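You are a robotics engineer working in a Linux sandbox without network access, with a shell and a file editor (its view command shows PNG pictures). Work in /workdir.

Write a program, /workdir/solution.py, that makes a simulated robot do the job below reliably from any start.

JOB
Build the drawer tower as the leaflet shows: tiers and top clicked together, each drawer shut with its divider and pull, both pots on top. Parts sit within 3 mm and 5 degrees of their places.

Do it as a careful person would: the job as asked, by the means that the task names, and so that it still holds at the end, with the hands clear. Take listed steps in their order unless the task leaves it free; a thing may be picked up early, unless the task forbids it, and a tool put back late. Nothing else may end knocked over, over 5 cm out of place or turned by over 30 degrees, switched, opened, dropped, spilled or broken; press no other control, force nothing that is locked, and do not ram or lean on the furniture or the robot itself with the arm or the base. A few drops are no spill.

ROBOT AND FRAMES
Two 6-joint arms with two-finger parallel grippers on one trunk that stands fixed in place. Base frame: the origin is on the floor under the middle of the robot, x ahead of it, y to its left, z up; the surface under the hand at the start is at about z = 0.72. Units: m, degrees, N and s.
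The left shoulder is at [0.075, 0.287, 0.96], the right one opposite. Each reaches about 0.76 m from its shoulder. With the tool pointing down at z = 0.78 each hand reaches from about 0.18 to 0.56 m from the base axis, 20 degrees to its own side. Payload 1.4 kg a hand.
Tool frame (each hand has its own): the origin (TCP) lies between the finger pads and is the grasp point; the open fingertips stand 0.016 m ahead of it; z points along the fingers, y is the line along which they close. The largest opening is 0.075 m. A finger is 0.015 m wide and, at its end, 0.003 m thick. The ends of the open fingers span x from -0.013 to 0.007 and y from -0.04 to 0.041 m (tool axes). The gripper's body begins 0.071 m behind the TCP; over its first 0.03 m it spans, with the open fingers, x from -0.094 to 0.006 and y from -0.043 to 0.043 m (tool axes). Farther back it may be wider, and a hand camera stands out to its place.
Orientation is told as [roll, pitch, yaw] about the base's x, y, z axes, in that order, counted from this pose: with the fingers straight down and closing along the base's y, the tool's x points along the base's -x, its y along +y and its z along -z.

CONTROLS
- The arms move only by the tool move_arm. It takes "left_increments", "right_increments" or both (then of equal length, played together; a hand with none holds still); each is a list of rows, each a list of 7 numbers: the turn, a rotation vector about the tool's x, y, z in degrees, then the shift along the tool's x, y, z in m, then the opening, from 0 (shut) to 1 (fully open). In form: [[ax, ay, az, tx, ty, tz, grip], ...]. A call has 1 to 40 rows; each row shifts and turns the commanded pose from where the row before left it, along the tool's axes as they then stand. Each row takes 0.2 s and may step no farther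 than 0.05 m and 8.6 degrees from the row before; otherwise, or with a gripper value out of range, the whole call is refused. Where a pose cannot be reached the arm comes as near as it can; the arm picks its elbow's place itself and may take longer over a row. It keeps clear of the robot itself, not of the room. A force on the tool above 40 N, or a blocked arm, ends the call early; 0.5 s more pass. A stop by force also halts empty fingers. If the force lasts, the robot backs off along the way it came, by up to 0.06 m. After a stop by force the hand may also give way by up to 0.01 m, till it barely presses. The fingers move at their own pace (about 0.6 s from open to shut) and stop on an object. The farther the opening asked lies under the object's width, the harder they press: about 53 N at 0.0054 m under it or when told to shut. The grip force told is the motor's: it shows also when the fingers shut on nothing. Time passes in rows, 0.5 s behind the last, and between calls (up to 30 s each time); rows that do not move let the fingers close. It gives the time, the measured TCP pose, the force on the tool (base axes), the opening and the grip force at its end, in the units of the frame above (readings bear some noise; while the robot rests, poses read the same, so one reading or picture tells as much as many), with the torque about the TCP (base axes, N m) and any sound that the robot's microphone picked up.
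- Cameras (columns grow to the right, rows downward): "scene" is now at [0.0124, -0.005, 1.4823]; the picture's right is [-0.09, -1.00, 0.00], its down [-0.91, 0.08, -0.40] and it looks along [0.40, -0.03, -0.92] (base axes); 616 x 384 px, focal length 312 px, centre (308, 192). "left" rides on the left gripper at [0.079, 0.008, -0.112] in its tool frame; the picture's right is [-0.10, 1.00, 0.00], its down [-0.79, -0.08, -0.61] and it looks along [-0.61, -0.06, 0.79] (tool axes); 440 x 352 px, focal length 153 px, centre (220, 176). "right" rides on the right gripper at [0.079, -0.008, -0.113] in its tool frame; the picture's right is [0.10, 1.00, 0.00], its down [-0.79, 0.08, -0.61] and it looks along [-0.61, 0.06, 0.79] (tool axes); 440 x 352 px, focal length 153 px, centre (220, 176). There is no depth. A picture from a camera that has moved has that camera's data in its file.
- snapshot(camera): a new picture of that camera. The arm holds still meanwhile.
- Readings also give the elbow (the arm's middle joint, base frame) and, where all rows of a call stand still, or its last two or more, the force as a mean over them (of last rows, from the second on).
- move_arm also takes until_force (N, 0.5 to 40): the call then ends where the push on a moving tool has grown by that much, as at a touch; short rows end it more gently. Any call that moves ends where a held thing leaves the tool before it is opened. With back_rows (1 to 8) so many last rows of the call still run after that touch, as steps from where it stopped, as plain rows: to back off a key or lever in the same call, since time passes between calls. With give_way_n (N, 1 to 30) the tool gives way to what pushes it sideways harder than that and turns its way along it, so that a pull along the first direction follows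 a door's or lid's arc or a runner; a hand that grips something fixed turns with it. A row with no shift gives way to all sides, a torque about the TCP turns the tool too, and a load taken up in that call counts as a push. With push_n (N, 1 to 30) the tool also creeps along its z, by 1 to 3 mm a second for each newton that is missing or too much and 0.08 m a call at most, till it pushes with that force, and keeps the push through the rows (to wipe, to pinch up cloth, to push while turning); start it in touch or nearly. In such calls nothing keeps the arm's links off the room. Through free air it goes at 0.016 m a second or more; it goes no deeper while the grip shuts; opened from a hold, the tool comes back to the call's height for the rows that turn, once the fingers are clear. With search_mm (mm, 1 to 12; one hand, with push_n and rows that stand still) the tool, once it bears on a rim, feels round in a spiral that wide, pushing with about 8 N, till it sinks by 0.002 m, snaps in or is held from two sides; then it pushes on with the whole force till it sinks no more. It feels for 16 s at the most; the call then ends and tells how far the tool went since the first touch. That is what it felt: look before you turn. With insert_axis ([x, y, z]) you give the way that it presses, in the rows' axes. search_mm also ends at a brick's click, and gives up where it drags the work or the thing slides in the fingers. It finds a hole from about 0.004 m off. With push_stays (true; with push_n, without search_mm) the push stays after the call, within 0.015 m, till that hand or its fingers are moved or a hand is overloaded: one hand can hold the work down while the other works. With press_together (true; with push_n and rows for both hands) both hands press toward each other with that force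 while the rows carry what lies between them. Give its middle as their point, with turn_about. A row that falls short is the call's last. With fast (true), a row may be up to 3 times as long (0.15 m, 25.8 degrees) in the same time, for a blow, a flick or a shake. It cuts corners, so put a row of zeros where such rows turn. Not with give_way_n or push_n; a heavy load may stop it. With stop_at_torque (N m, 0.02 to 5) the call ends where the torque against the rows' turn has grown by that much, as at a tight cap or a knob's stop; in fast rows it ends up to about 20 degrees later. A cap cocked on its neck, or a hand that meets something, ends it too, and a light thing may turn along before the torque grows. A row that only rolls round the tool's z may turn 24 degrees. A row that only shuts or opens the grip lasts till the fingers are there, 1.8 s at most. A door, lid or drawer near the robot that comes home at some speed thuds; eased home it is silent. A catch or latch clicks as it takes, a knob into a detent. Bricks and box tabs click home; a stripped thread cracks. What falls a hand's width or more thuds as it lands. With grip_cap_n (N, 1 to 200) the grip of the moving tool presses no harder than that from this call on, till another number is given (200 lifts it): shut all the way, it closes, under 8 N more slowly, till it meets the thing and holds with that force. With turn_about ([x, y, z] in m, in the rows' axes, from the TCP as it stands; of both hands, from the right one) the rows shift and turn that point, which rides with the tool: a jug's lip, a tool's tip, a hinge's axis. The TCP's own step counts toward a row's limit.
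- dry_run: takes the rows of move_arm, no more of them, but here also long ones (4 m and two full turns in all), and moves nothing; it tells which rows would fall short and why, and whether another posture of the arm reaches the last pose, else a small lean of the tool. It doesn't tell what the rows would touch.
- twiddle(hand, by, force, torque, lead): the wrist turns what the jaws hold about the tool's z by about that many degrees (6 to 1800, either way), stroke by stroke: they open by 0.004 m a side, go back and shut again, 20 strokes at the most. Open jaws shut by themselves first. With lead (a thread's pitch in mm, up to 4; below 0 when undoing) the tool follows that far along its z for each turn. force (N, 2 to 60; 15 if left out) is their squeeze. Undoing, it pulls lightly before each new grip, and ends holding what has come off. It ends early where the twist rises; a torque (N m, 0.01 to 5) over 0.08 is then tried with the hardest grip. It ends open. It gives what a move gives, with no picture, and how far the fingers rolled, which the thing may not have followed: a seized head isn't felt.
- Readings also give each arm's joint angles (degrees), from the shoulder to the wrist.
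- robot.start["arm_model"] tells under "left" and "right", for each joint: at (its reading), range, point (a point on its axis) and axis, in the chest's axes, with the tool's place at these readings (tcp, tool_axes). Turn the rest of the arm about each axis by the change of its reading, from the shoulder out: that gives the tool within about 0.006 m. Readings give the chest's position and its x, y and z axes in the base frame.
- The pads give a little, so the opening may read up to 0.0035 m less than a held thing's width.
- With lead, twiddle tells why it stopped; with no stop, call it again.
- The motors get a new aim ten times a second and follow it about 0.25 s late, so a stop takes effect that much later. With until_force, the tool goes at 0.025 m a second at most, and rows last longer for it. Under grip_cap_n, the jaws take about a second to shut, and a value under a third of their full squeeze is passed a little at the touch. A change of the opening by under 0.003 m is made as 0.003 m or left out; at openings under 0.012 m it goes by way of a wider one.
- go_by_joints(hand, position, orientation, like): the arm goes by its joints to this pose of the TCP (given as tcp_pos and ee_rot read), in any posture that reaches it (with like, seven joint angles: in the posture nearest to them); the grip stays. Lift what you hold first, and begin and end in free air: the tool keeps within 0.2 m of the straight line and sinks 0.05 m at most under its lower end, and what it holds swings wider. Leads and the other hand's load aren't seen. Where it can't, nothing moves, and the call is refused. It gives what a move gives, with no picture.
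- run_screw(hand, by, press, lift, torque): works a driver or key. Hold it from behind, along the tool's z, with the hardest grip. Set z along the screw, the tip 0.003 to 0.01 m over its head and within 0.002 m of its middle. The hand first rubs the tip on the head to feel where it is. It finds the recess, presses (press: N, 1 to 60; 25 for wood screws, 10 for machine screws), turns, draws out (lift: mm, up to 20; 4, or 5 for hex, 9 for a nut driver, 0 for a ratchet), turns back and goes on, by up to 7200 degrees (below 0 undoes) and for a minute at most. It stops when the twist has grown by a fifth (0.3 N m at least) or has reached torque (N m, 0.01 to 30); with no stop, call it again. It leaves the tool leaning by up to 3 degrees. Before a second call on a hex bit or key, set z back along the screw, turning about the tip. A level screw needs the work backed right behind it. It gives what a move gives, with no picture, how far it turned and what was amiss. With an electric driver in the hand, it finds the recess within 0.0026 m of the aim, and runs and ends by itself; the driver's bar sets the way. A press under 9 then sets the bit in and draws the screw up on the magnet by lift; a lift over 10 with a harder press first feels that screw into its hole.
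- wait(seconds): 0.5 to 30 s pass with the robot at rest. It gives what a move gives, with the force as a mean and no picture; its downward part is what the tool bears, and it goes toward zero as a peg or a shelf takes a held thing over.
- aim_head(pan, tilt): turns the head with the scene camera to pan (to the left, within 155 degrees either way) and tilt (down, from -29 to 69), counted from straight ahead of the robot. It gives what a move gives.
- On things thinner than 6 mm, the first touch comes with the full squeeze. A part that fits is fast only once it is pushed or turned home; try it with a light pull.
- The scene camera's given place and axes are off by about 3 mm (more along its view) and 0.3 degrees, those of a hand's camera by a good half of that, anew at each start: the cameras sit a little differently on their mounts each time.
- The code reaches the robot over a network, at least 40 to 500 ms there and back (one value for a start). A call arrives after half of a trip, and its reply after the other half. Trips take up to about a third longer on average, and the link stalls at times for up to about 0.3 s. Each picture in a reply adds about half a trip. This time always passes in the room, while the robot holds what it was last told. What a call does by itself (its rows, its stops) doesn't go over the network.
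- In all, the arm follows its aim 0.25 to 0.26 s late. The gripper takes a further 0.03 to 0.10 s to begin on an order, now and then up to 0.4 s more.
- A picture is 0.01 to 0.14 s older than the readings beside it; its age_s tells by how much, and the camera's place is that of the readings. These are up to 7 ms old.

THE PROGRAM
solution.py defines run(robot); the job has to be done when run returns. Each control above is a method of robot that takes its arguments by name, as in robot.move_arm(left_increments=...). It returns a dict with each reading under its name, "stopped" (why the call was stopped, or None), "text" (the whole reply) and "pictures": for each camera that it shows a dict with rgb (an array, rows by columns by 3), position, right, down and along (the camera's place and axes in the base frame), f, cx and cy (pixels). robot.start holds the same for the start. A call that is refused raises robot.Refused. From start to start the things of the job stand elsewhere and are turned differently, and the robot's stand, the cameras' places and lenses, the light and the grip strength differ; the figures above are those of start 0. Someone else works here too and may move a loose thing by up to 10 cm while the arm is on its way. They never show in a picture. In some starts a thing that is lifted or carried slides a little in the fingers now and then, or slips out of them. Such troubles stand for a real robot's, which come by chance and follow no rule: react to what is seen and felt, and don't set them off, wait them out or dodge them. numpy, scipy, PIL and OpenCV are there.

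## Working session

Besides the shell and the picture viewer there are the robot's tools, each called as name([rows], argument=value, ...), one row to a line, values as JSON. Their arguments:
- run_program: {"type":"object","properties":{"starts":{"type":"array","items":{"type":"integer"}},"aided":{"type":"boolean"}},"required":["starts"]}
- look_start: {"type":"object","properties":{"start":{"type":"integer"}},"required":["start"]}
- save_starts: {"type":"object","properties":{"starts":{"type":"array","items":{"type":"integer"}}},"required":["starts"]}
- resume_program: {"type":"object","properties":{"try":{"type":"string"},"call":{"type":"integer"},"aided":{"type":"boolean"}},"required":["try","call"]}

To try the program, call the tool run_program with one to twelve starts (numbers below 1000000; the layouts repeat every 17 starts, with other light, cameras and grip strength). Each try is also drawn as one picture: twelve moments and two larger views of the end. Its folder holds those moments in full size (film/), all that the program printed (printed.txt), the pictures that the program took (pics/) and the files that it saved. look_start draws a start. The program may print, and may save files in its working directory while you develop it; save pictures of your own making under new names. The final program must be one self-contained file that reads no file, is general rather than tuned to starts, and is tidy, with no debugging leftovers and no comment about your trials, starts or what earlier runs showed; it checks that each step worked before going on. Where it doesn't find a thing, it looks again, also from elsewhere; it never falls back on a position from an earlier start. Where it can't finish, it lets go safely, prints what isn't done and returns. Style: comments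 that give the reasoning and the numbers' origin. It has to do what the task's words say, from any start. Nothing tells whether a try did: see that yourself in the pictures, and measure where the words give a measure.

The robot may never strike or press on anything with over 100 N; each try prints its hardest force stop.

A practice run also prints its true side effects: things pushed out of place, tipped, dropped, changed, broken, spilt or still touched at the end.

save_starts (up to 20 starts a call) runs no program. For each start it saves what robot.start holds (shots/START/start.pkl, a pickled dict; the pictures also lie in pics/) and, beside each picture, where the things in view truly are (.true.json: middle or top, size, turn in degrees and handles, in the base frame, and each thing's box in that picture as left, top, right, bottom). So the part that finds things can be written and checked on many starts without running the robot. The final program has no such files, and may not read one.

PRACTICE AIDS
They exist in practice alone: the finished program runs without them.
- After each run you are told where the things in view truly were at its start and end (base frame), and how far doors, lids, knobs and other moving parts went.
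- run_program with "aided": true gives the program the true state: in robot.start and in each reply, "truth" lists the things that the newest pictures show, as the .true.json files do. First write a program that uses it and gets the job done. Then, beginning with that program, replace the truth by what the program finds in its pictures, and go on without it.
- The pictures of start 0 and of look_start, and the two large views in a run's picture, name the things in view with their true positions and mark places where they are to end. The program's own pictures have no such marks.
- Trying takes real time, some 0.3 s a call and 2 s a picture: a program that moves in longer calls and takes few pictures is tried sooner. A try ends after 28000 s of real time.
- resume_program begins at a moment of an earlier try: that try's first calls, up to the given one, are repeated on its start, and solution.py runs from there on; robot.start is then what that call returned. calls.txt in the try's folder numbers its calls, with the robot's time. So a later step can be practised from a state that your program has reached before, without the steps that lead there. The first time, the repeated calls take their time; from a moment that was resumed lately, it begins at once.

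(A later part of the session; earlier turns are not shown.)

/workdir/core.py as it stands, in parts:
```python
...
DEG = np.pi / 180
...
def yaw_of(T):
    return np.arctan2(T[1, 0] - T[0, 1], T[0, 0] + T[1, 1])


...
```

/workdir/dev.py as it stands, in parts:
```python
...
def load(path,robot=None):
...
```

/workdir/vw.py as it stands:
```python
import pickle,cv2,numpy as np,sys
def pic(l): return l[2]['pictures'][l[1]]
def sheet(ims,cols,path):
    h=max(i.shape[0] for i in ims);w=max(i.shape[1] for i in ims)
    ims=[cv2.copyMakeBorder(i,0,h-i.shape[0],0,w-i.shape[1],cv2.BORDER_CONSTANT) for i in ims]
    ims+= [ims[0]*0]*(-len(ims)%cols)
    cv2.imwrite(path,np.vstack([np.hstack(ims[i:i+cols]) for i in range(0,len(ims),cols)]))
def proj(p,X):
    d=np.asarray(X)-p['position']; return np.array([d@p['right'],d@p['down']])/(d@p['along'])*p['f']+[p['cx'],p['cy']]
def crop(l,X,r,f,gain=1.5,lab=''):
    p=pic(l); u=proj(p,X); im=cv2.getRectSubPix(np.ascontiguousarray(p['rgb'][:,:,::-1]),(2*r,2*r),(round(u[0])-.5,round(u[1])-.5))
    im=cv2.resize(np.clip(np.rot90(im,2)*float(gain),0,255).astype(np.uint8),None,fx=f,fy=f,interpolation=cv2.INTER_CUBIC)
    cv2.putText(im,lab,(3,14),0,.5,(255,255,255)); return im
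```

```bash
cd /workdir && cat src/80_job.py
```

```text
# ---------------------------------------------------------------------------------------------
# The job.
# ---------------------------------------------------------------------------------------------

class Joint:
    """How a part goes into its seat on another part.

    The fits have about half a millimetre of play, less than the arm's scatter. So the part goes in
    tilted, its lowest corner (the pivot) well inside the opening; it is dragged until that corner
    meets the wall, and set straight on the way down. The soft arm makes a drag of 4 mm about 1 N.
    A step is the pivot's x, y, z from its seated place (mm) and the pitch and roll (degrees)."""

    def __init__(self, seat, pivot, entry, rest, play, nod=0):
        self.seat, self.pivot, self.play = pose(np.array(seat) * MM), np.array(pivot) * MM, play
        self.entry, self.rest, self.rise = entry, rest, (entry[0][2] + 10) * MM
        self.at_rest = self.seat @ turned_about(self.pivot * Y, nod * DEG * X)

    def poses(self, steps, side):
        """A side of -1 mirrors the steps."""
        pivot = self.pivot * (side, 1, 1)
        return [self.seat @ pose(np.array([side * x, y, z]) * MM) @ turned_about(pivot, np.radians([pitch, side * roll, 0]))
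                for x, y, z, pitch, roll in steps]

    def stages(self, carrier, side):
        """What a grasp has to allow: the way down from above, and the lowest pose with the full tilt."""
        return [*rising(self.rise), carrier.pose @ self.poses(self.entry, side)[1] @ inverse(carrier.pose @ self.seat)]


# The walls' top is 37 mm over the seat. Going in with its back first, the drawer turns the tier
# into line like the blades of scissors. The last step shuts it.
DRAWER_JOINT = Joint((0, -1.5, 6.7), (42.4, 59.4, 0),
                     [(-3, -5, 46, -4, 7), (-3, -5, 33, -4, 7), (3.5, -5, 33, -4, 7), (4, -5, 29, -4, 2), (2.5, -4.5, 23, -2, 0)],
                     [(1, -4, 12, 0, 0), (0, -3, 1, 0, 0), (0, 4, 0, 0, 0)], spread((0.3, 1.5, 0.1), (0.1, 0.1, 0.3)))
# The inner flange rides on the wall's top, 19.5 mm over the seat, till the outer one, hanging lower,
# is stopped by the wall; then one groove drops over the wall, and is dragged to the notch's side.
PULL_JOINT = Joint((0, -64.9, 15.5), (13, 7, 0),
                   [(-1.5, -3.2, 24, 12, 13), (-1.5, -3.2, 17, 12, 13), (-1, 3.5, 17, 12, 13), (5, 1.5, 16.5, 7, 12),
                    (4, 0.7, 13, 2, 3), (2, 0, 10, 0, 0)],
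                   [(0, 2, 3, 0, 0), (0, 2.5, -1.5, 0, 0)], spread((0.3, 0.4, 0.2), (1.5, 0.5, 1)), nod=3)
# The rails are flared at the top, 31 mm over the seat; only the length is tight.
DIVIDER_JOINT = Joint((0, 12, 4), (39, 0, 0),
                      [(-2.3, 0, 37, 0, 7), (-2.3, 0, 26.5, 0, 7), (4, 0, 26.5, 0, 7), (3.5, 0.5, 22, 0, 2), (1.5, 1.5, 17, 0, 0)],
                      [(0, 2.5, 3, 0, 0), (0, 2.5, -1.5, 0, 0)], spread((0.3, 0.4, 0.2), (1.5, 0.2, 0.5)))
# The pegs, 6 mm high, find their holes from 1.5 mm off; a spiral under a growing load does the rest.
TIER_JOINT = Joint((0, 0, 44), (0, 0, 0),
                   [(0, 0, 10, 0, 0), (0, 0, 3.5, 0, 0)]
                   + [(r * np.cos(r * 5), r * np.sin(r * 5), 4.5 - r, 0, 0) for r in np.arange(1.5, 4.2, 0.2)] + [(0, 0, -1.5, 0, 0)],
                   [], spread((0.2, 0.2, 0.7), 0.2))
POT_JOINT = Joint((20, -28, 9), (20, 20, 0),
                  [(-2.5, -2.5, 12, -9, 9), (-2.5, -2.5, 1.5, -9, 9), (3.5, 3.5, 1.5, -9, 9), (3.5, 3.5, 0, -2, 2), (0, 0, -2, 0, 0)],
                  [], spread((0.4, 0.4, 0.3), (0.1, 0.1, 1)))
CUP_JOINT = Joint((-20, 28, 9), (22, 0, 0),
                  [(-3, 0, 12, 0, 9), (-3, 0, 1.5, 0, 9), (4, 0, 1.5, 0, 9), (4, 0, 0, 0, 2), (0, 0, -2, 0, 0)],
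                  [], spread((0.4, 0.4, 0.3), 0.1))

SITE = Solid([box(-52 - 12, 52 + 12, -62 - 30, 62 + 8, 0, 50)])  # the tower's ground, with room for fingers
ELBOW_ROOM = Solid([np.vstack([circle(130, 0, 12), circle(130, 50, 12)])])  # all that a leaning gripper sweeps
CLICK_FORCES = (4, 14, 20, 25, 31)  # N; push fits take up to 24 N, and the joints' friction eats some
DRAWER_SLIDE = spread((0, 2, 0), 0)
SHUTTING_OVERSHOOTS = (4 * MM, 6 * MM, 9 * MM)  # the arm gives that much under 1 to 2 N, too little to shift the tower
PATIENCE = 8  # setbacks in a row


def alike(thing, T):
    """The poses that a part's symmetry makes the same as T."""
    return [T @ upright(0, 0, 0, angle) for angle in np.arange(0, 2 * np.pi - 0.01, max(thing.shape.period, np.pi / 4))]


class Job(Handling):
    def __init__(self, robot):
        super().__init__(robot)
        self.site, self.mishaps = None, (Setback, robot.Refused)

    def choose_site(self):
        """Where both hands reach with the fingers straight down and little is in the way. The front
        faces the right arm, which has the pulls and dividers on its side."""
        options = []
        for x, y in itertools.product(np.arange(0.30, 0.56, 0.01), np.arange(-0.1, 0.05, 0.01)):
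            T = upright(x, y, BOARD_TOP, -45 * DEG)
            overhang = max(0, self.bench.off_board(carry(T, TIER.outline)).max())
            options.append((np.hypot(x - 0.34, y + 0.02) + 0.025 * len(self.blockers(T)) + 10 * overhang, T))
        self.site = min(options, key=lambda option: option[0])[1]

    def blockers(self, site):
        return [thing for thing in self.bench.loose() if thing is not self.bench.tiers[0]
                and SITE.distance(carry(inverse(site) @ thing.pose, thing.shape.outline)).min() < 0]

    def fetch(self, thing, goals, reserved=()):
        """Ends with the part in a hand, in a grasp that suits one of the goals; on the way it may be
        put down and taken anew. Without goals, any free place will do."""
        for arm in self.bench.arms:
            if arm.held not in (None, thing):
                self.clear_away(arm.held)
        for _ in range(5):
            move = self.take(thing, lambda: self.planner.plan(thing, goals, [(SITE, self.site, None), *reserved]))
            if move is None:
                neighbour = self.planner.in_the_way(thing) or next(iter(self.blockers(self.site)), None)
                if reserved or neighbour in (None, thing):
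                    break
                self.clear_away(neighbour, [(ELBOW_ROOM, thing.pose, None)])
            elif not goals or any(move.goal is goal for goal, _ in goals):
                return move
            else:
                self.put_down(move.arm, move.goal)
        raise Setback(f'there is no way to grasp the {thing.name}')

    def clear_away(self, thing, reserved=()):
        move = self.fetch(thing, [], reserved)
        self.put_down(move.arm, move.goal)

    def set_base(self, base):
        for thing in self.blockers(self.site):
            self.clear_away(thing)
        move = self.fetch(base, [(self.site, PLAIN_LIFT)])
        self.put_down(move.arm, move.goal)
        base.built = True

    def offset(self, thing, carrier, seat):
        """Where a part is, counted from a seat and in its axes."""
        return motion_to(inverse(carrier.pose @ seat) @ thing.pose, np.eye(4))

    def watch_tower(self, arm):
        tower = self.bench.tower()
        return any(thing in tower for thing in self.watch(arm, tower))

    def shake(self, touched, share):
        """Touching the tower may shift it, or a drawer in it."""
        self.bench.tiers[0].loosen(share * standing(2, 1.5))
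        if touched.shape is DRAWER:
            touched.loosen(share * DRAWER_SLIDE)

    def insert(self, arm, carrier, joint, side):
        """One try at bringing the held part home. Tells whether it got there."""
        thing = arm.held

        def tools(steps):
            return [carrier.pose @ T @ inverse(thing.local) for T in joint.poses(steps, side)]

        def height_over(T):
            return carry(inverse(carrier.pose @ T) @ thing.pose, thing.shape.outline * (1, 1, 0))[:, 2].max()

        self.slide(arm, tools(joint.entry)[0])
        self.watch_tower(arm)
        self.settle(arm, tools(joint.entry)[0], 1.5 * MM)
        self.slide(arm, *tools(joint.entry)[1:], pace=0.004, free=False)
        if joint.rest and height_over(joint.poses(joint.entry, side)[-1]) < 4.5 * MM:
            self.slide(arm, *tools(joint.rest), pace=0.006, free=False)
        self.shake(carrier, 1)
        self.watch_tower(arm)
        beside = np.abs(self.offset(thing, carrier, joint.seat)) - joint.play
        return height_over(joint.seat) < 3.5 * MM and beside[:2].max() < 3.5 * MM  # each wrong place is 5 mm off or more

    def build_in(self, thing, carrier, joint):
        seat = carrier.pose @ joint.seat
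        move = self.fetch(thing, [(T, joint.stages(carrier, side)) for T in alike(thing, seat) for side in (1, -1)])
        arm = move.arm
        thing.turn_nearest_to(thing.pose @ inverse(move.goal) @ seat)
        # A big part hides the tower when it is right over it, so the first look is from one side.
        tool = lifted(seat, joint.rise + 0.01) @ inverse(thing.local)
        aside = [pose(share * (seat - tool)[:3, 3] * (1, 1, 0)) @ tool for share in (1.2, 0.6, 0)]
        self.travel_to(arm, aside[int(np.argmax(np.isfinite(posture_cost(arm, np.array(aside)))))])
        if not self.watch_tower(arm):
            raise Setback('the tower is not in its place')
        grasp, snaps = self.planner.grasps_of(thing)[:1], arm.snaps
        sides = [side for side in (1, -1) if (arm, 0) in self.planner.holds(thing, seat, grasp, joint.stages(carrier, side))]
        for side in itertools.islice(itertools.cycle(sides or (1, -1)), 5):
            over = lifted(carrier.pose @ joint.seat, joint.rise) @ inverse(thing.local)
            self.slide(arm, lifted(arm.hand.pose, max(0, (over - arm.hand.pose)[2, 3])), over)
            if self.insert(arm, carrier, joint, side):
                break
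        else:
            raise Setback(f'the {thing.name} would not go in')
        self.release(arm)
        thing.put(carrier.pose @ joint.at_rest, joint.play, carrier)
        thing.home = joint is TIER_JOINT and arm.snaps > snaps
        self.shake(carrier, 0.5)
        self.slide(arm, above(thing, arm.hand.pose, 0.025))
        if not self.seen_seated(arm, thing):
            raise Setback(f'the {thing.name} is not in its seat')
        thing.built = True

    def seen_seated(self, arm, thing):
        things = [*self.bench.tower(), thing]
        return thing in self.look(arm, things) or any(
            thing in self.look(arm, things) for arm in self.views_of(carry(thing.pose, thing.shape.middle), 2))

    def click(self, thing):
        """Presses with shut fingers on a tier's floor, amid its four pegs, ever harder till it snaps."""
        floor = (1 - thing.shape.hit(Z, -Z[None])[0][0]) / MM
        pokes = [grasp for along, y in itertools.product((X, Y, unit(X + Y), unit(X - Y)), (4, 2))
                 for grasp in pinches(thing.shape, (0, y, floor), along, 0, -4, gaps=(0,), cost=(4 - y) / 4)]
        ways = self.planner.holds(thing, thing.pose, pokes, rising(0.05))
        if not ways:
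            raise Setback(f'no hand can press on the {thing.name}')
        arm, index = min(ways, key=lambda way: ways[way] + (way[0] in self.parked))
        self.travel_to(arm, above(thing, thing.pose @ pokes[index].pose, 0.02), 0.0)
        if thing not in self.look(arm, self.bench.tower()):
            raise Setback('the tower is not in its place')
        tool, snaps = lifted(thing.pose @ pokes[index].pose, -4 * MM), arm.snaps
        self.slide(arm, lifted(tool, 0.008))
        self.settle(arm, lifted(tool, 0.008), 1.5 * MM)
        angles = arm.hand.solve([tool], arm.hand.angles)[0][0]
        for force in CLICK_FORCES:
            if arm.snaps == snaps:
                self.press(arm, angles, force)
        self.shake(thing, 1)
        thing.home, thing.tries = arm.snaps > snaps, thing.tries + 1
        self.back_off(arm)
        if not thing.home:
            raise Setback(f'the {thing.name} did not click')

    def stands_out(self, drawer):
        return -self.offset(drawer, drawer.carrier, DRAWER_JOINT.seat)[1]

    def pushes(self, pull, way):
        """The cheapest arm and tool pose, told in the tier's frame, with the shut fingertips on the
        knob of a shut drawer, that is also free so far before it."""
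        tier = pull.carrier.carrier.pose
        knob = tier @ DRAWER_JOINT.seat @ PULL_JOINT.seat @ pose((0, PULL.low[1], 0.009))
        skin, tips = gripper_skin(0), np.array([(x, y, TIP) for x in (-8.5 * MM, 7 * MM) for y in (-3 * MM, 3 * MM)])
        before, ends, crowding = pose(-way * knob[:3, 1]), [], []
        for side, lean, roll in itertools.product(np.radians([0, 35, -35, 60, -60]), np.radians([25, 40, 55]), np.arange(12) * 30 * DEG):
            R = turn(side * Z) @ turn(lean * X) @ turn(roll * Z) @ FINGERS_DOWN
            tool = knob @ pose(-max(tips @ R.T, key=lambda tip: tip[1]), R)
            if clearance(carry(before @ tool, skin), self.bench.obstacles()) > 5 * MM \
                    and clearance(carry(tool, skin), self.bench.obstacles([pull, pull.carrier])) > 5 * MM:
                ends.append(tool)
                crowding.append(2 - clearance(carry(tool, BODY_SKIN), self.bench.obstacles(), 0.04) / 0.02)
        stages = np.array(ends), before @ ends, before @ ends @ pose(-0.04 * Z)
        options = [(cost + crowding[i] + (arm in self.parked), i, arm) for arm in self.bench.arms if ends
                   for i, cost in enumerate(np.max([posture_cost(arm, tools) for tools in stages], 0))]
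        cost, i, arm = min(options, key=lambda option: option[0], default=(np.inf, 0, None))
        if not np.isfinite(cost):
            raise Setback('no hand can reach a pull')
        return arm, inverse(tier) @ ends[i]

    def shut(self, pull):
        """Looks at a drawer from in front, and pushes it home by its knob till it is seen to be shut."""
        bench, drawer = self.bench, pull.carrier
        way = max(self.stands_out(drawer), 0) + 0.012
        arm, touch = self.pushes(pull, way)

        def tool(beyond):
            return drawer.carrier.pose @ pose(beyond * Y) @ touch

        self.travel_to(arm, tool(-way) @ pose(-0.04 * Z), 0.0)
        for beyond in (*SHUTTING_OVERSHOOTS, None):
            for other in bench.drawers:
                other.loosen(DRAWER_SLIDE)
            seen = self.look(arm, [*bench.tower(), *bench.drawers, *bench.pulls])
            if not any(thing in seen for thing in bench.tower()):
                raise Setback('the tower is not in its place')
            measured = (pull in seen or drawer in seen) and np.linalg.norm(drawer.doubt(drawer.carrier)[:3]) < 0.8 * MM
            drawer.home = measured and self.stands_out(drawer) < 0.8 * MM
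            if drawer.home:
                return
            if beyond is None:
                drawer.tries += 1
                raise Setback('a drawer would not shut')
            self.slide(arm, tool(-way))
            self.settle(arm, tool(-way), 1.5 * MM)
            self.slide(arm, tool(beyond), pace=0.003, free=False)
            self.slide(arm, tool(-way), tool(-way) @ pose(-0.04 * Z))
            self.shake(drawer, 1)

    def next_step(self):
        """The first step of the leaflet that is not done yet, as (parts that would do, carrier, joint)."""
        bench = self.bench

        def built_on(carrier, things):
            return next((thing for thing in things if thing.built and thing.carrier is carrier), None)

        steps = []
        for tier, upper in zip(bench.tiers, [*bench.tiers[1:], bench.tray]):
            drawer = built_on(tier, bench.drawers)
            steps += [(bench.drawers, tier, DRAWER_JOINT), (bench.pulls, drawer, PULL_JOINT),
                      (bench.dividers, drawer, DIVIDER_JOINT), ([upper], tier, TIER_JOINT)]
        steps += [([bench.pot], bench.tray, POT_JOINT), ([bench.cup], bench.tray, CUP_JOINT)]
        return next((step for step in steps if not built_on(step[1], step[0])), None)

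    def nearest(self, things):
        """A part that is in a hand, else the one next to the tower."""
        spare = [thing for thing in things if thing.found and not thing.built]
        if not spare:
            raise Setback(f'no {things[0].name} is to be found')
        return min(spare, key=lambda thing: distances(thing.pose, self.site) - isinstance(thing.carrier, Hand))

    def find_tower(self):
        """Makes sure of the tower's place; it may have been pushed or moved by up to 10 cm."""
        bench, tower = self.bench, self.bench.tower()
        close_views = map(bench.close_view, self.views_of(tower[0].pose[:3, 3], 2, 0.32))
        for view in itertools.chain([bench.overview()], close_views):
            before = bench.belief.snapshot()
            for doubt in (standing(2, 2), standing(35, 12)):
                bench.tiers[0].loosen(doubt)
                if tower[0] in bench.align(view, tower):
                    self.site = bench.tiers[0].pose
                    return
                bench.belief.restore(before)

    def review(self, thing, joint):
        """A part was let go in its seat but not seen there. If it turns out to sit amiss, it is taken anew."""
        thing.loosen(spread(3, 4))
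        views = self.views_of(carry(thing.pose, thing.shape.middle), 3)
        if not sum(thing in self.look(arm, [*self.bench.tower(), thing]) for arm in views):
            thing.forget()
        else:
            thing.built = (np.abs(self.offset(thing, thing.carrier, joint.seat)) < spread(2, 5) + 2 * joint.play).all()

    def recover(self):
        """After a setback: hands clear, and a fresh look at the tower."""
        for arm in self.bench.arms:
            if arm not in self.parked:
                self.back_off(arm)
        self.park_both()
        if self.bench.tower():
            self.find_tower()
        things, carrier, joint = self.next_step() or ([], None, None)
        for thing in things:
            if thing.carrier is carrier and not thing.built:
                self.review(thing, joint)

    def advance(self):
        """Does the next thing that is to be done. Tells whether there was one."""
        bench, step = self.bench, self.next_step()
        unclicked = [thing for thing in (*bench.tiers[1:], bench.tray) if thing.built and not thing.home and thing.tries < 2]
        unshut = [pull for pull in bench.pulls if pull.built and not pull.carrier.home and pull.carrier.tries < 3]
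        if self.site is None:
            self.take_stock()
            self.choose_site()
        elif unclicked:
            self.click(unclicked[0])
        elif step:
            self.check_stock()
            if bench.tiers[0].built:
                self.build_in(self.nearest(step[0]), *step[1:])
            else:
                self.set_base(self.nearest(bench.tiers[:1]))
        elif unshut:
            self.shut(max(unshut, key=lambda pull: pull.pose[2, 3]))
        else:
            return False
        return True

    def work(self):
        """Goes on, step by step, till all is done or one step has failed too often."""
        setbacks = 0
        while setbacks < PATIENCE:
            try:
                if setbacks:
                    self.recover()
                if not self.advance():
                    return
                setbacks = 0
            except self.mishaps as setback:
                print('Setback:', setback)
                setbacks += 1
            for arm in self.bench.arms:
                arm.shunned = arm.shunned + [arm.bound_for] * (arm not in self.parked) if setbacks else []

    def leave(self):
        """Puts down what is still held, and takes the hands away from the work."""
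        for arm in self.bench.arms:
            with contextlib.suppress(*self.mishaps):
                if arm not in self.parked:
                    self.back_off(arm)
            for _ in range(3):
                with contextlib.suppress(*self.mishaps):
                    if arm.held:
                        self.clear_away(arm.held)
                    self.park(arm)

    def left_undone(self):
        bench = self.bench
        return ([f'the {thing.name} is not built in' for thing in bench.things if not thing.built]
                + [f'the {thing.name} was not heard to click' for thing in (*bench.tiers[1:], bench.tray) if thing.built and not thing.home]
                + ['a drawer was not seen shut' for drawer in bench.drawers if drawer.built and not drawer.home])


def run(robot):
    job = Job(robot)
    job.work()
    job.leave()
    undone = job.left_undone()
    print('Not done: ' + '; '.join(undone) + '.' if undone else 'The drawer tower is built.')
```

```bash
cd /workdir && cat dev.py mk.sh build.py sm.sh ls.sh lg.sh; cat rp.py lk.py so.py bel.py cl.py
```

```text
"""dev harness: logging robot, checkpoints, overlays"""
import os,sys,glob,traceback
from dv import *
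import core
class Log:
    def __init__(s,robot,n=0): s.r=robot; s.n=n; s.start=robot.start; s.Refused=robot.Refused; s.truth=robot.start.get('truth'); s.calls=[]; s.clock=0; s.loud=False; s.npic=0; s.meta=[]
    def __getattr__(s,name):
        def call(**kw):
            r=getattr(s.r,name)(**kw); s.n+=1
            if name=='snapshot': s.truth=r.get('truth'); s.npic+=1
            if 'clock' in r: s.clock=r['clock']
            s.last=r; s.calls.append((s.n,name,kw,{k:v for k,v in r.items() if k!='pictures'}))
            extra=[l for l in r.get('text','').split('\n') if l and not l.startswith(('left_','right_','clock','chest','head','left joints','right joints'))] if name not in('snapshot','dry_run') else []
            if extra or r.get('stopped'): print('!! [%d t=%.0f %s]'%(s.n,s.clock,name),r.get('stopped'),'|'.join(extra)[:400])
            return r
        return call
NAMES={id(v):k for k,v in vars(core).items() if isinstance(v,(Solid,Joint))}
def save(job,name):
    class P(pickle.Pickler):
        def persistent_id(s,o): return 'robot' if isinstance(o,Log) else 'Setback' if o is job.mishaps else NAMES.get(id(o))
    n=job.bench.robot.n; P(open('ck_%s.pkl'%name,'wb')).dump((n,job)); print('== checkpoint',name,'call',n,'t=%.0f'%job.bench.robot.clock,'real %.0f'%(time.time()-T0))
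def load(path,robot=None):
    log=Log(robot) if robot else None
    class U(pickle.Unpickler):
        def persistent_load(s,k): return log if k=='robot' else getattr(core,k)
    n,job=U(open(path,'rb')).load()
    if log: log.n=n
    job.planner=Planner(job.bench); job.bench.fixed=[(PLATE,np.eye(4),None)]+job.bench.fixed[1:]
    for a in job.bench.arms: a.hand.__dict__.setdefault('barred',[]); a.__dict__.setdefault('snaps',0); a.__dict__.setdefault('shunned',[]); a.__dict__.setdefault('bound_for',a.hand.angles)
    for t in job.bench.things: t.__dict__.setdefault('tries',0)
    job.mishaps=(Setback,robot.Refused) if robot else (Setback,)
    return job
VERB=[True]; FAILS=[4]; T0=time.time()
def nm(x): return x.name.replace(' ','_')
_observe=Bench.observe
def observe(s,view,wanted=(),besides=()):
    t=time.time(); loc={w:w.local for w in wanted}; sets=_observe(s,view,wanted,besides); r=s.robot
    jump=[(nm(w),(motion_to(w.local,loc[w])/SC).round(1)) for w in wanted if np.abs(motion_to(w.local,loc[w])/SC).max()>2.5]
    if VERB[0]:
        print('  look %d %.1fs'%(r.n,time.time()-t),' '.join('%s:%d/%.2f/%.2f'%(nm(x),e.border.sum(),e.support(),e.hits().mean()) for x,e in sets.items()),*['LOST:'+nm(w) for w in wanted if w not in sets],*['JUMP %s %s'%j for j in jump])
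    os.makedirs('ov',exist_ok=True); cv2.imwrite('ov/%04d.jpg'%r.n,overlay(view,list(sets.values())+edges_of(s,view,[w for w in wanted if w not in sets]),2,crop=False,flip=view.frame is not s.head),[1,90])
    os.makedirs('raw',exist_ok=True); cv2.imwrite('raw/%04d.png'%r.n,view.rgb[:,:,::-1].astype(np.uint8))
    r.meta.append(dict(n=r.n,f=view.f,centre=view.centre,cam=view.frame.pose,light=s.light[view.frame],truth=r.truth,seen=[s.things.index(t) for t in sets],
        things=[(t.pose,t.found,isinstance(t.carrier,Hand)) for t in s.things],hands=[(a.hand.pose,a.reading('gripper_width')) for a in s.arms]))
    return sets
Bench.observe=observe
def rep(arm,tool,tag=''):
    print('  ',tag,'n=%d'%arm.robot.n,'off',(motion_to(arm.hand.pose,tool)/SC).round(1),'F',arm.reading('wrist_force'),'w',arm.reading('gripper_width'))
def truerel(j,thing,carrier,seat):
    tr=j.bench.robot.truth
    if not tr: return ''
    def T(th):
        m=carry(th.pose,th.shape.middle); c=[t for t in tr if KIND.get(t['name']) is th.shape and np.linalg.norm(m-t['centre'])<.025]
        if not c: return None,0
        t=min(c,key=lambda t:np.linalg.norm(m-t['centre'])); return upright(*(np.array(t['centre'])-Z*th.shape.middle[2]),t['yaw']*DEG),t['tilt']
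    (A,ta),(B,tb)=T(carrier),T(thing)
    if A is None or B is None: return 'true ?'
    m=motion_to(inverse(A@seat)@B,np.eye(4))/SC; p=thing.shape.period/DEG
    return 'true %s tilt %d'%(np.r_[m[:3],(m[5]+p/2)%p-p/2].round(1),tb)
def hook(cls,name,after=None,before=None):
    f=getattr(cls,name)
    def g(*a,**k):
        pre=before(*a,**k) if before else None
        r=f(*a,**k)
        if after: after(r,*a,**k)
        return r
    setattr(cls,name,g)
hook(Job,'insert',lambda r,j,arm,c,joint,side:print(' insert',nm(arm.held),side,'OK' if r else 'FAILED',(j.offset(arm.held,c,joint.seat)/SC).round(1),truerel(j,arm.held,c,joint.seat)))
hook(Job,'build_in',lambda r,j,t,c,joint:print(' built',nm(t),(j.offset(t,c,joint.seat)/SC).round(1),truerel(j,t,c,joint.seat)),lambda j,t,c,joint:print('STEP',nm(t),t.pose[:2,3],'n=%d'%j.bench.robot.n))
hook(Job,'grasp',lambda r,j,arm,t,g,skew:print(' grasp',nm(t),arm.side,'skew %.0f'%(skew/DEG)*bool(skew),(g.pose[:3,3]/MM).round(),'x',g.pose[:3,0].round(1),'w %.1f'%(arm.reading('gripper_width')/MM),'n=%d'%j.bench.robot.n))
hook(Job,'put_down',None,lambda j,arm,goal:print(' put_down',nm(arm.held),goal[:2,3]))
hook(Bench,'survey',lambda r,b,v,things,*a:print(' survey n=%d'%b.robot.n,len(things),'wanted; not met:',[nm(t) for t in things if t not in r]))
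hook(Bench,'moved_things',lambda r,b,v:r and print(' MOVED',[nm(t) for t in r]))
def main(robot,f,ck=None):
    job=load(ck,robot) if ck else None
    log=job.bench.robot if ck else Log(robot)
    pickle.dump(robot.start,open('start.pkl','wb')); out=sys.stdout; sys.stdout=open('log.txt','w',buffering=1)
    try: f(job or Job(log))
    except Exception: traceback.print_exc(file=sys.stdout); traceback.print_exc(file=out,limit=-1)
    sys.stdout=out
    pickle.dump(log.calls,open('calls.pkl','wb')); pickle.dump(log.meta,open('meta.pkl','wb'))
hook(Job,'shut',lambda r,j,p:print(' shut ok',drawers(j)),lambda j,p:print(' shut',p.pose[2,3].round(3)))
hook(Job,'click',lambda r,j,t:print(' clicked',nm(t)))
def drawers(j): return [('%.1f'%(j.offset(d,d.carrier,DRAWER_JOINT.seat)[1]/MM),truerel(j,d,d.carrier,DRAWER_JOINT.seat)) for d in sorted(j.bench.drawers,key=lambda d:d.pose[2,3]) if d.built]
def _route(r,p,arm,goal):
    if r is None: p.bench.last_goal=(arm.side,goal)
hook(Planner,'route',_route)
def guarded(name):
    f=getattr(Job,name)
    def g(j):
        n=sum(t.built for t in j.bench.things); fresh=j.site is None
        try: r=f(j)
        except j.mishaps as e:
            print('SETBACK n=%d'%j.bench.robot.n,e,[f.name for f in traceback.extract_tb(e.__traceback__) if f.name!='g']); j.bad=True; save(j,'b%d'%j.bench.robot.n); raise
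        j.bad=False
        if fresh and name=='advance': save(j,'stock')
        if sum(t.built for t in j.bench.things)>n: save(j,'s%d'%n)
        return r
    setattr(Job,name,g)
guarded('advance'); guarded('recover')
def whole(j):
    core.PATIENCE=FAILS[0]
    if getattr(j,'bad',False):
        try: j.recover()
        except j.mishaps: pass
    j.work(); j.leave(); print('UNDONE %s'%j.left_undone() if j.left_undone() else 'DONE')
#!/bin/bash
# mk.sh [RUN:start ck [fails]] : dev solution.py, from the start or from a checkpoint (prints try and call)
cd /workdir; python3 build.py
if [ -n "$1" ]; then r=${1%%:*}; s=${1#*:}; d=runs/$(printf %03d $r)_start$s; ck="'/workdir/$d/ck_$2.pkl'"; grep "checkpoint $2 " $d/log.txt; else ck=None; fi
cat > solution.py <<F
import sys; sys.path.insert(0,'/workdir')
from dev import *
FAILS[0]=${3:-4}
def run(robot): main(robot,whole,$ck)
F
import glob,sys
src=''.join(open(f).read() for f in sorted(glob.glob('/workdir/src/*.py'))).rstrip()+'\n'
open('/workdir/core.py','w').write(src)
if 'final' in sys.argv: open('/workdir/solution.py','w').write(src)
#!/bin/bash
# sm.sh RUN[:start] : the unusual lines of each log
r=${1%%:*}; s=${1#*:}; [ "$s" = "$1" ] && s='*'
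for d in runs/$(printf %03d $r)_start$s; do echo "## $d $(grep -c ^DONE $d/log.txt)"; grep -E 'SETBACK|UNDONE|FAILED|MOVED|!!|Error|skew|Refused' $d/log.txt | grep -v 'None heard: snap' | sed -E "s/_tier//g; s/  */ /g; s/'//g; s/\[advance, /[/; s/^UNDONE.*/UNDONE/" | awk '{k=$1 $2 $3; if ($1=="SETBACK") k=$3 $4 $5 $6 $7; if (k==p) n++; else n=0; p=k; if (n<'${3:-2}') print; else if (n=='${3:-2}') print " ..."}' | cut -c1-${2:-130} | head -${4:-16}; done
#!/bin/bash
# short log
/workdir/lg.sh $1 ${2:-2000} ${3:-150} | grep -v '^ look [0-9]* [0-9.]*s [^JL]*$' | sed -E 's/^( look [0-9]+) [^JL]*/\1 /; s/== checkpoint/==/'
#!/bin/bash
# lg.sh RUN[:start] [tail n] : log of a run
r=${1%%:*}; s=${1#*:}; [ "$s" = "$1" ] && s='*'
for d in runs/$(printf %03d $r)_start$s; do echo "## $d"; grep -v '^    ' $d/log.txt | tail -n ${2:-300} | sed -e 's/_tier//g; s/  */ /g' | cut -c1-${3:-170}; done
"""offline replay of a recorded run: rp.start('38:230','stock') -> job ; calls return the recorded replies"""
from dev import *
import dev
from PIL import Image
class End(Exception): pass
class Refused(Exception): pass
def rundir(a):
    r,_,s=a.partition(':'); return glob.glob('/workdir/runs/%03d_start%s'%(int(r),s or '*'))[0]
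def picture(p):
    d=json.load(open(p[:-4]+'.json')); d['rgb']=np.array(Image.open(p).convert('RGB')); return d
class Replay:
    Refused=Refused
    def __init__(s,d,n=0,until=1e9):
        s.calls={c[0]:c for c in pickle.load(open(d+'/calls.pkl','rb'))}; s.n=n; s.until=until
        s.start=pickle.load(open(d+'/start.pkl','rb')) if os.path.exists(d+'/start.pkl') else {}
        pics=[p for p in sorted(glob.glob(d+'/pics/*.png')) if not os.path.basename(p).startswith('000')]
        snaps=[k for k in sorted(s.calls) if s.calls[k][1]=='snapshot']; s.pics=dict(zip(snaps,pics[-len(snaps):]))
    def __getattr__(s,name):
        def call(**kw):
            s.n+=1
            if s.n>s.until or s.n not in s.calls: raise End('end')
            n,nm_,k,r=s.calls[s.n]
            if nm_!=name or (name=='snapshot' and k!=kw): raise End('diverged at %d: %s for %s'%(n,name,nm_))
            if name=='snapshot': r=dict(r,pictures={kw['camera']:picture(s.pics[n])})
            s.asked=kw; s.recorded=k
            return r
        return call
def start(run,ck,until=1e9):
    d=rundir(run); os.makedirs('/tmp/rp',exist_ok=True); os.chdir('/tmp/rp'); r=Replay(d,0,until)
    if ck is None: return Job(Log(r))
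    j=load(d+'/ck_%s.pkl'%ck,r); r.n=j.bench.robot.n; return j
def go(j):
    try: whole(j)
    except End as e: print(e)
if __name__=='__main__': go(start(sys.argv[1],sys.argv[2],int(sys.argv[3]) if len(sys.argv)>3 else 1e9))
# lk.py RUN:start ck n [tower|all] : redo the look of call n from a checkpoint
from rp import *
def view_at(j,run,n):
    r=j.bench.robot.r; cam=r.calls[n][2]['camera']; pic=picture(r.pics[n]); b=j.bench
    return b.view(pic,b.head if cam=='scene' else next(a for a in b.arms if a.side==cam).camera)
if __name__=='__main__':
    j=start(sys.argv[1],sys.argv[2]); b=j.bench; v=view_at(j,sys.argv[1],int(sys.argv[3]))
    for p in b.pulls:
        if p.built and 'nod' in sys.argv: p.put(p.carrier.pose@PULL_JOINT.at_rest,PULL_JOINT.play,p.carrier)
    things=[a.held for a in b.arms if a.held]+b.tower()+([*b.drawers,*b.pulls] if 'all' in sys.argv else [])
    for d in b.drawers:
        if 'all' in sys.argv: d.loosen(DRAWER_SLIDE)
    sets=b.observe(v,things)
    cv2.imwrite('/workdir/v/a.png',overlay(v,list(sets.values())+edges_of(b,v,[w for w in things if w not in sets]),2,crop=False))
import cv2,glob,sys
from vw import sheet
# so.py run n1,n2.. [cols] [scale] [x0 y0 x1 y1]
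run=glob.glob('/workdir/runs/%03d_*'%int(sys.argv[1]))
run=[r for r in run if '_start' in r]; a=sys.argv
if ':' in a[2]: st,a[2]=a[2].split(':'); run=[r for r in run if r.endswith('start'+st)]
ns=[int(n) for n in a[2].split(',')]; cols=int(a[3]) if len(a)>3 else 2; sc=float(a[4]) if len(a)>4 else .8
ims=[]
for n in ns:
    im=cv2.imread(run[0]+'/ov/%04d.jpg'%n)
    if len(a)>5: x0,y0,x1,y1=map(int,a[5:9]); im=im[y0:y1,x0:x1]
    im=cv2.resize(im,None,fx=sc,fy=sc,interpolation=cv2.INTER_AREA if sc<1 else cv2.INTER_CUBIC); cv2.putText(im,str(n),(3,14),0,.5,(0,255,255)); ims.append(im)
sheet(ims,cols,'/workdir/v/a.png')
# bel.py RUN ck : belief vs truth at a checkpoint
from dev import *
run=[r for r in glob.glob('runs/%03d_*'%int(sys.argv[1].split(':')[0])) if ':' not in sys.argv[1] or r.endswith('start'+sys.argv[1].split(':')[1])][0]
j=load(run+'/ck_%s.pkl'%sys.argv[2])
for t in j.bench.things: print('%-12s'%t.name,int(t.found),int(t.examined),int(t.built),t.pose[:3,3].round(3),'%.0f'%(yaw_of(t.pose)/DEG),(t.doubt(None)/SC).round(1))
print(j.bench.board[:2,3],yaw_of(j.bench.board)/DEG,j.site[:2,3])
# cl.py RUN[:start] a b : calls
from dev import *
def rundir(a):
    r,_,s=a.partition(':'); return glob.glob('runs/%03d_start%s'%(int(r),s or '*'))[0]
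if __name__=='__main__':
  for n,name,kw,r in pickle.load(open(rundir(sys.argv[1])+'/calls.pkl','rb')):
    if int(sys.argv[2])<=n<=int(sys.argv[3]):
        s='left' if 'left_increments' in kw or kw.get('hand')=='left' else 'right'
        print(n,name,{k[:5]:(len(v) if isinstance(v,list) else v) for k,v in kw.items()},*[r.get(s+'_'+k,'') for k in('tcp_pos','ee_rot','joint angles','wrist_force','gripper_width')],r.get('stopped') or '')
```

```bash
cd /workdir && cat t4.py t13.py t21.py t20.py; nproc; free -g; ls runs | tail -14; ls runs/040_start243 | head -50
```

```text
from dv import *
import sys
def true_bench(s):
    st=pickle.load(open(f'shots/{s}/start.pkl','rb')); tr=json.load(open(f'shots/{s}/pics/000_scene.true.json'))['things']
    b=Bench(Fake(st)); tiers=sorted([t for t in tr if t['name']=='drawer tier'],key=lambda t:t['centre'][1])
    left=list(b.things)
    for t in tr:
        if t['name']=='work board': b.board=upright(*t['centre'][:2],.726,(t['yaw']+90)*DEG); b.fixed.append((LEAFLET,b.board,None))
        if t['name'] not in KIND: continue
        th=[b.tiers[0],b.tiers[2],b.tiers[1]][tiers.index(t)] if t in tiers else next(x for x in left if x.shape is KIND[t['name']])
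        left.remove(th); th.put(upright(*t['centre'][:2],.726,t['yaw']*DEG),standing(1,1)); th.found=True
    return b
if __name__=='__main__':
    t=time.time(); G=all_grasps(); print(time.time()-t,[len(g) for g in G.values()],len(gripper_skin(.02)))
    for s in (0,15):
        b=true_bench(s); p=Planner(b)
        for th in b.things:
            t=time.time(); goal=upright(.36,0,.726+.1,-90*DEG)
            m=p.plan(th,[goal@upright(0,0,0,a) for a in np.arange(0,2*np.pi-.01,max(th.shape.period,90*DEG))],p.grasps[th.shape],.04)
            print(s,th.name,th.pose[:2,3],'%.1fs'%(time.time()-t),m and (m.arm.side,m.grasp.pose[:3,3]/MM,round(m.grasp.cost,2),m.goal[:3,3]))
# options for each insertion at a site, old vs new stages
from t4 import *
import core
def tower(s,x,y):
    b=true_bench(s); j=Job.__new__(Job); j.bench=b; j.planner=Planner(b); j.site=upright(x,y,BOARD_TOP,-45*DEG)
    for t in b.things: t.found=False
    b.tiers[0].put(j.site,standing(1,1)); b.tiers[0].found=b.tiers[0].built=True
    return j
if __name__=='__main__':
  for x,y in ((.34,-.02),(.30,-.1),(.40,.04)):
    j=tower(0,x,y); b=j.bench; print('site',x,y)
    while (step:=j.next_step()):
        things,c,joint=step; t=next(t for t in things if not t.built); seat=c.pose@joint.seat; G=j.planner.grasps[t.shape]; row=[]
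        for st in (rising(joint.rise),joint.stages(c)):
            H={}
            for g in alike(t,seat):
                for k,v in j.planner.holds(t,g,G,st).items(): H[k]=min(v,H.get(k,9e9))
            for a in b.arms:
                v=[c_ for (arm,i),c_ in H.items() if arm is a]; row.append('%s %3d %.1f'%(a.side[0],len(v),min(v,default=np.nan)))
        print('%-12s'%t.name,' | '.join(row))
        t.put(seat,joint.play,c); t.found=t.built=True
# graspability map of a lone part near the plate
from t4 import *
from multiprocessing import Pool
b=true_bench(0); p=Planner(b)
for t in b.things: t.found=False
t={'pull':b.pulls[0],'cup':b.cup,'pot':b.pot,'drawer':b.drawers[0]}[sys.argv[1]]; t.found=True
def one(a):
    x,y=a; s=''
    for yaw in np.arange(0,min(360,max(t.shape.period/DEG,1)),30):
        t.put(upright(x,y,BOARD_TOP,yaw*DEG),standing(1,1)); w,k=p.ways_to_take(t); s+='-' if not w else 'o' if k==0 else str(int(abs(k)/DEG/10))
    return s
ys=(-.42,-.34,-.26,-.18,-.1,-.02,.06)
for x in eval(sys.argv[2]): print(x,*Pool(2).map(one,[(x,y) for y in ys]))
from dev import *
j=load('runs/040_start%s/ck_%s.pkl'%tuple(sys.argv[1:3])); b=j.bench
things,c,joint=j.next_step(); t=j.nearest(things); G=j.planner.grasps[t.shape]; R=[]
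for skew in (0,14,-14,24,-24,33,-33):
  for g0 in G:
    if g0.opening-g0.width<.012: continue
    g=skewed(g0,skew*DEG); st=rising(.03)
    for arm in b.arms:
        tools=np.array([s@t.pose@g.pose for s in st]); a,m=arm.hand.solve(tools); r=arm.hand.trunk_room(a)
        if m.min()>-.5: R.append((min(m.min()/DEG-5,r.min()/MM-1,a[:,2].min()/DEG-27),arm.side,skew,g0.width,g0.pose[:3,0].round(1),'m',(m/DEG).round(),'r',(r/MM).round(),(a[0]/DEG).round(),j.planner.crowding(t,t.pose,g,st)))
for r in sorted(R,key=lambda r:-r[0])[:10]: print(*r[1:])
print(b.arms[1].chain.limits.T/DEG)
print()
for r in sorted(R,key=lambda r:-r[0])[:12]:
    g=skewed(next(g for g in G if g.width==r[3] and (g.pose[:3,0].round(1)==r[4]).all()),r[2]*DEG)
    P=np.vstack([carry(s@t.pose@g.pose,gripper_skin(o)) for s in st for o in (g.width,g.opening)])
    print(r[1:5],'board %.1f'%((P[:,2].min()-BOARD_TOP)/MM),[(c,round(clearance(P+0*Z,[(so,T,c)],.01)/MM,1)) for so,T,c in b.obstacles([t]) if so.distance(carry(inverse(T),P)).min()<.002])
print(j.planner.in_the_way(t),[(nm(x),x.pose[:2,3],len(j.planner.ways_to_take(x)[0])) for x in b.loose() if distances(x.pose,t.pose)<.2])
2
               total        used        free      shared  buff/cache   available
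Mem:               3           0           3           0           0           3
Swap:              0           0           0
038_start234
039_start1
040_start235
040_start236
040_start237
040_start238
040_start239
040_start240
040_start241
040_start242
040_start243
040_start244
040_start245
040_start246
calls.pkl
calls.txt
ck_b112.pkl
ck_b118.pkl
ck_b124.pkl
ck_b81.pkl
ck_b87.pkl
ck_b93.pkl
ck_s0.pkl
ck_stock.pkl
film
film.png
log.txt
meta.pkl
ov
pics
printed.txt
raw
solution.py
start.pkl
```

```bash
cd /workdir && ./lg.sh 40:243 400 160 | head -50; python3 bel.py 40:243 stock | head -5;  python3 bel.py 40:243 s0 | head -1; python3 so.py 40 243:36,48 2 0.8; ls runs/040_start243/ov | head -30 | tr '\n' ' '
```

```text
## runs/040_start243
 survey n=3 15 wanted; not met: []
 look 5 4.7s drawer:72/0.96/0.72
 look 7 0.1s purple:158/1.00/0.97 top_tray:116/0.97/0.83 teal:135/0.91/0.93 drawer:47/1.00/0.91
 look 9 0.1s drawer:142/0.99/0.94 drawer:164/0.95/0.93 pink:158/0.84/0.91 teal:49/0.90/0.95
 look 12 2.0s top_tray:146/1.00/0.88 purple:58/0.76/0.86 drawer:16/1.00/1.00 teal:58/0.98/0.96
 look 14 0.1s 
 look 16 0.2s purple:157/1.00/0.97 teal:118/0.77/0.88 drawer:166/0.98/0.88 top_tray:78/0.92/0.81
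 look 18 0.1s drawer:100/1.00/0.83 drawer:71/0.77/0.69
== checkpoint stock call 18 t=62 real 104
 look 21 0.0s purple:164/0.96/0.90 teal:70/0.83/0.73
 grasp drawer right [-8. 58. 31.] x [1. 0. 0.] w 2.2 n=24
 put_down drawer [ 0.297 -0.364]
 look 26 0.1s drawer:134/0.91/0.90
 look 31 0.2s top_tray:35/0.80/0.79 drawer:159/0.99/0.76
 look 34 0.1s 
 look 36 0.2s top_tray:31/0.68/0.81 purple:132/0.92/0.68 JUMP purple [-4.9 4.2 0. 0. -0. -0.4]
 grasp purple left [ 48. -12. 35.] x [ 0. -1. 0.] w 8.4 n=41
 put_down purple [ 0.34 -0.02]
 look 43 0.4s top_tray:164/0.82/0.85 drawer:49/0.90/0.75 purple:111/0.95/0.76
 look 48 0.3s top_tray:164/0.90/0.87 drawer:62/0.71/0.73 purple:144/0.90/0.74
== checkpoint s0 call 48 t=117 real 228
STEP drawer [0.252 0.248] n=49
 look 51 0.1s drawer:106/0.93/0.92 teal:12/1.00/1.00 pink:162/0.72/0.86
 grasp drawer left [-19. -58. 40.] x [-1. 0. 0.] w 1.9 n=54
 look 56 0.2s teal:75/0.71/0.81 drawer:139/0.68/0.63 drawer:119/1.00/0.97 purple:136/0.71/0.75
 look 59 0.1s top_tray:24/0.96/0.90 drawer:41/0.71/0.70 drawer:119/1.00/0.95 purple:65/0.94/0.80
 look 61 0.2s top_tray:22/0.95/0.92 drawer:85/0.73/0.72 drawer:101/0.96/0.96 purple:95/0.92/0.85
 insert drawer 1 FAILED [ 0.1 -5. 34.4 -2.1 -0.3 0.6] true [ -0.1 7.2 34.8 -179. ] tilt 3
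 look 64 0.1s top_tray:26/1.00/0.98 drawer:91/0.80/0.65 drawer:119/1.00/0.98 purple:83/0.90/0.78
 look 66 0.1s top_tray:23/1.00/0.87 drawer:83/0.77/0.75 drawer:89/0.99/0.96 purple:77/0.91/0.87
 insert drawer -1 FAILED [-0.5 -5.2 34.6 -2.3 -0.7 0. ] true [ 0.7 7.9 34.8 179. ] tilt 3
 look 69 0.1s top_tray:25/1.00/0.91 drawer:76/0.76/0.79 drawer:119/1.00/0.96 purple:65/0.97/0.86
 look 71 0.1s top_tray:22/0.95/0.87 drawer:89/0.81/0.84 drawer:94/1.00/0.97 purple:111/0.88/0.85
 insert drawer 1 FAILED [ 0.2 -4.5 34.4 -1.9 -0.1 -0.1] true [ -0.8 6.4 34.8 -180. ] tilt 3
 look 74 0.1s top_tray:25/0.88/0.95 drawer:91/0.75/0.73 drawer:119/1.00/0.96 purple:85/0.92/0.78
 look 76 0.1s top_tray:23/1.00/0.92 drawer:90/0.99/0.96 purple:77/0.91/0.87
 insert drawer -1 FAILED [-0.3 -5. 34.5 -1.9 -0.3 -0.1] true [ 0. 7.2 34.8 -180. ] tilt 3
 look 79 0.1s top_tray:24/0.96/0.94 drawer:77/0.78/0.76 drawer:119/1.00/0.95 purple:65/0.95/0.83
 look 81 0.1s top_tray:23/0.96/0.96 drawer:91/0.99/0.96 purple:104/0.91/0.87
 insert drawer 1 FAILED [ 0.3 -5.2 34.1 -2.1 -0. 0.4] true [ -0.7 7.9 34.8 -180. ] tilt 3
SETBACK n=81 the drawer would not go in ['advance', 'build_in']
== checkpoint b81 call 81 t=179 real 337
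Setback: the drawer would not go in
STEP drawer [0.274 0.478] n=85
 look 87 0.2s teal:76/0.76/0.81 drawer:139/0.76/0.70 drawer:119/0.97/0.94 LOST:purple
SETBACK n=87 the tower is not in its place ['advance', 'build_in']
== checkpoint b87 call 87 t=194 real 359
Setback: the tower is not in its place
STEP drawer [0.273 0.479] n=91
purple tier  1 0 0 [0.429 0.025 0.726] 14 [1.2 1.2 0.1 0.  0.  0.2]
pink tier    1 0 0 [0.461 0.413 0.726] 16 [1.9 1.4 0.1 0.  0.  0.3]
teal tier    1 0 0 [0.457 0.189 0.726] -88 [1.4 1.3 0.1 0.  0.  0.2]
top tray     1 0 0 [ 0.447 -0.125  0.726] -96 [1.3 1.3 0.1 0.  0.  0.2]
drawer       1 0 0 [0.252 0.248 0.726] -9 [1.5 1.3 0.1 0.  0.  0.2]
purple tier  1 1 1 [ 0.34  -0.019  0.726] -45 [1.2 1.2 0.1 0.  0.  0.2]
0005.jpg 0007.jpg 0009.jpg 0012.jpg 0014.jpg 0016.jpg 0018.jpg 0021.jpg 0026.jpg 0031.jpg 0034.jpg 0036.jpg 0043.jpg 0048.jpg 0051.jpg 0056.jpg 0059.jpg 0061.jpg 0064.jpg 0066.jpg 0069.jpg 0071.jpg 0074.jpg 0076.jpg 0079.jpg 0081.jpg 0087.jpg 0093.jpg 0099.jpg 0104.jpg 
```

View /workdir/v/a.png

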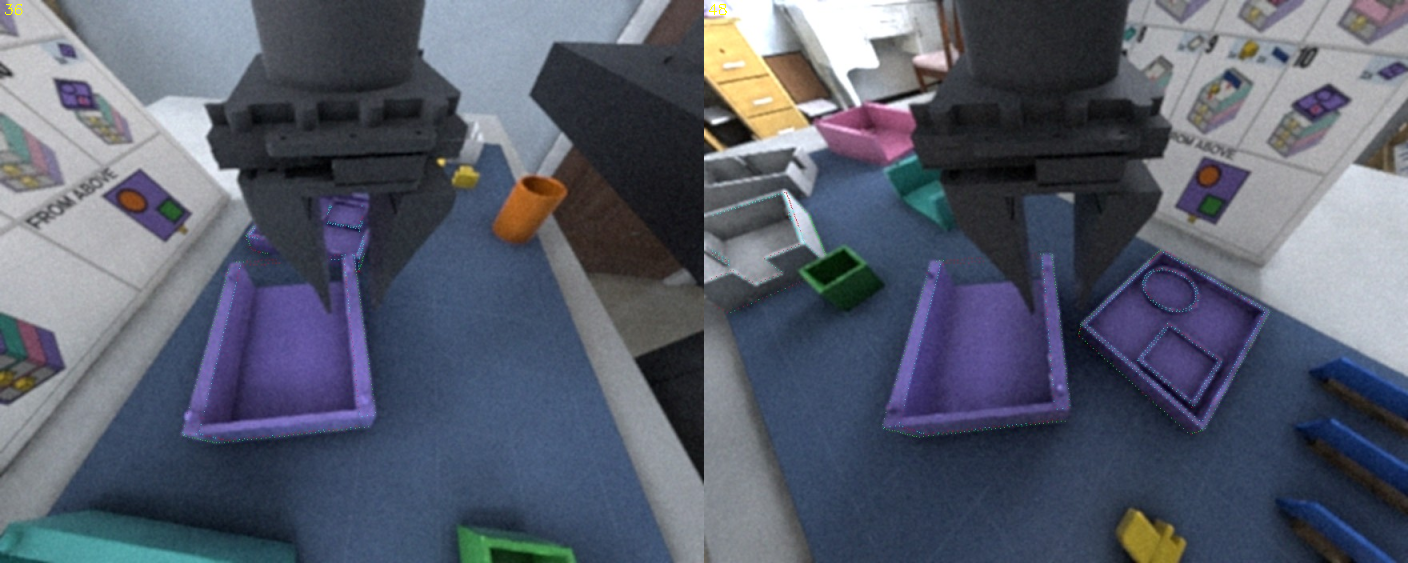

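```bash
cd /workdir && python3 - <<'E'
from dev import *
m=pickle.load(open('runs/040_start243/meta.pkl','rb'))
for e in m:
    if e['n'] in (7,16,21,34,36,43,48):
        print(e['n'],'%.0f'%(yaw_of(e['things'][0][0])/DEG),e['things'][0][0][:2,3].round(3),[(t['centre'],t['yaw']) for t in (e['truth'] or []) if t['name']=='drawer tier'])
E
cat dv.py
```

```text
7 14 [0.429 0.025] [([0.431, 0.018, 0.751], 14.0), ([0.463, 0.406, 0.751], 16.0), ([0.46, 0.182, 0.751], -88.0)]
16 14 [0.429 0.025] [([0.431, 0.018, 0.751], 14.0), ([0.463, 0.406, 0.751], 16.0), ([0.46, 0.182, 0.751], -88.0)]
21 14 [0.429 0.025] [([0.431, 0.018, 0.751], 14.0), ([0.463, 0.406, 0.751], 16.0), ([0.46, 0.182, 0.751], -88.0)]
34 14 [0.429 0.025] [([0.431, 0.018, 0.751], 14.0), ([0.463, 0.406, 0.751], 16.0), ([0.46, 0.182, 0.751], -88.0)]
36 -166 [0.43  0.024] [([0.431, 0.018, 0.751], 14.0), ([0.463, 0.406, 0.751], 16.0), ([0.46, 0.182, 0.751], -88.0)]
43 -45 [ 0.34  -0.021] [([0.341, -0.028, 0.775], 135.0), ([0.463, 0.406, 0.751], 16.0), ([0.46, 0.182, 0.751], -88.0)]
48 -45 [ 0.34  -0.019] [([0.34, -0.026, 0.751], 135.0), ([0.463, 0.406, 0.751], 16.0), ([0.46, 0.182, 0.751], -88.0)]
"""dev helpers on top of core"""
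from core import *
import pickle,time,json
from vw import sheet,pic
np.set_printoptions(precision=3,suppress=True,linewidth=170)
SC=spread(1,1)
KIND={'small drawer':DRAWER,'top tray':TRAY,'drawer pull':PULL,'drawer divider':DIVIDER,'pen cup':CUP,'clip pot':POT,'drawer tier':TIER}
def err(thing,truth):
    """(dx,dy,dz mm, dyaw deg) against the nearest true thing of that kind"""
    m=carry(thing.pose,thing.shape.middle)
    c=[t for t in truth if KIND.get(t['name']) is thing.shape]
    if not c: return np.full(4,np.nan)
    t=min(c,key=lambda t:np.linalg.norm(m-t['centre'])); p=thing.shape.period
    return np.r_[(m-t['centre'])/MM,((yaw_of(thing.pose)-t['yaw']*DEG+p/2)%p-p/2)/DEG]
def overlay(view,sets,f=3,gain=1.4,crop=True,flip=True):
    im=cv2.resize(np.clip(view.rgb[:,:,::-1]*gain,0,255).astype(np.uint8),None,fx=f,fy=f,interpolation=cv2.INTER_CUBIC); U=[]
    for e in sets:
        u=e.drawn(e.thing.pose)[0]; U.append(u)
        for (x,y),b,h in zip(((u+.5)*f-.5).round().astype(int),e.border,e.hits()):
            if x>=0 and y>=0: im[y:y+1+(f>2)*b,x:x+1+(f>2)*b]=(0,0,255) if not h else (0,255,0) if b else (255,255,0)
    if crop and U:
        U=np.vstack(U); lo=np.maximum((U.min(0)-8)*f,0).astype(int); hi=((U.max(0)+8)*f).astype(int); im=im[lo[1]:hi[1],lo[0]:hi[0]]
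    return np.ascontiguousarray(np.rot90(im,2)) if flip else im
def edges_of(b,view,things):
    out=[]
    for t in things:
        e=Edges(view,t,t.pose,b.solids_besides([t]))
        if len(e): e.measure(1); out.append(e)
    return out
class Fake:
    def __init__(s,start): s.start=start
```

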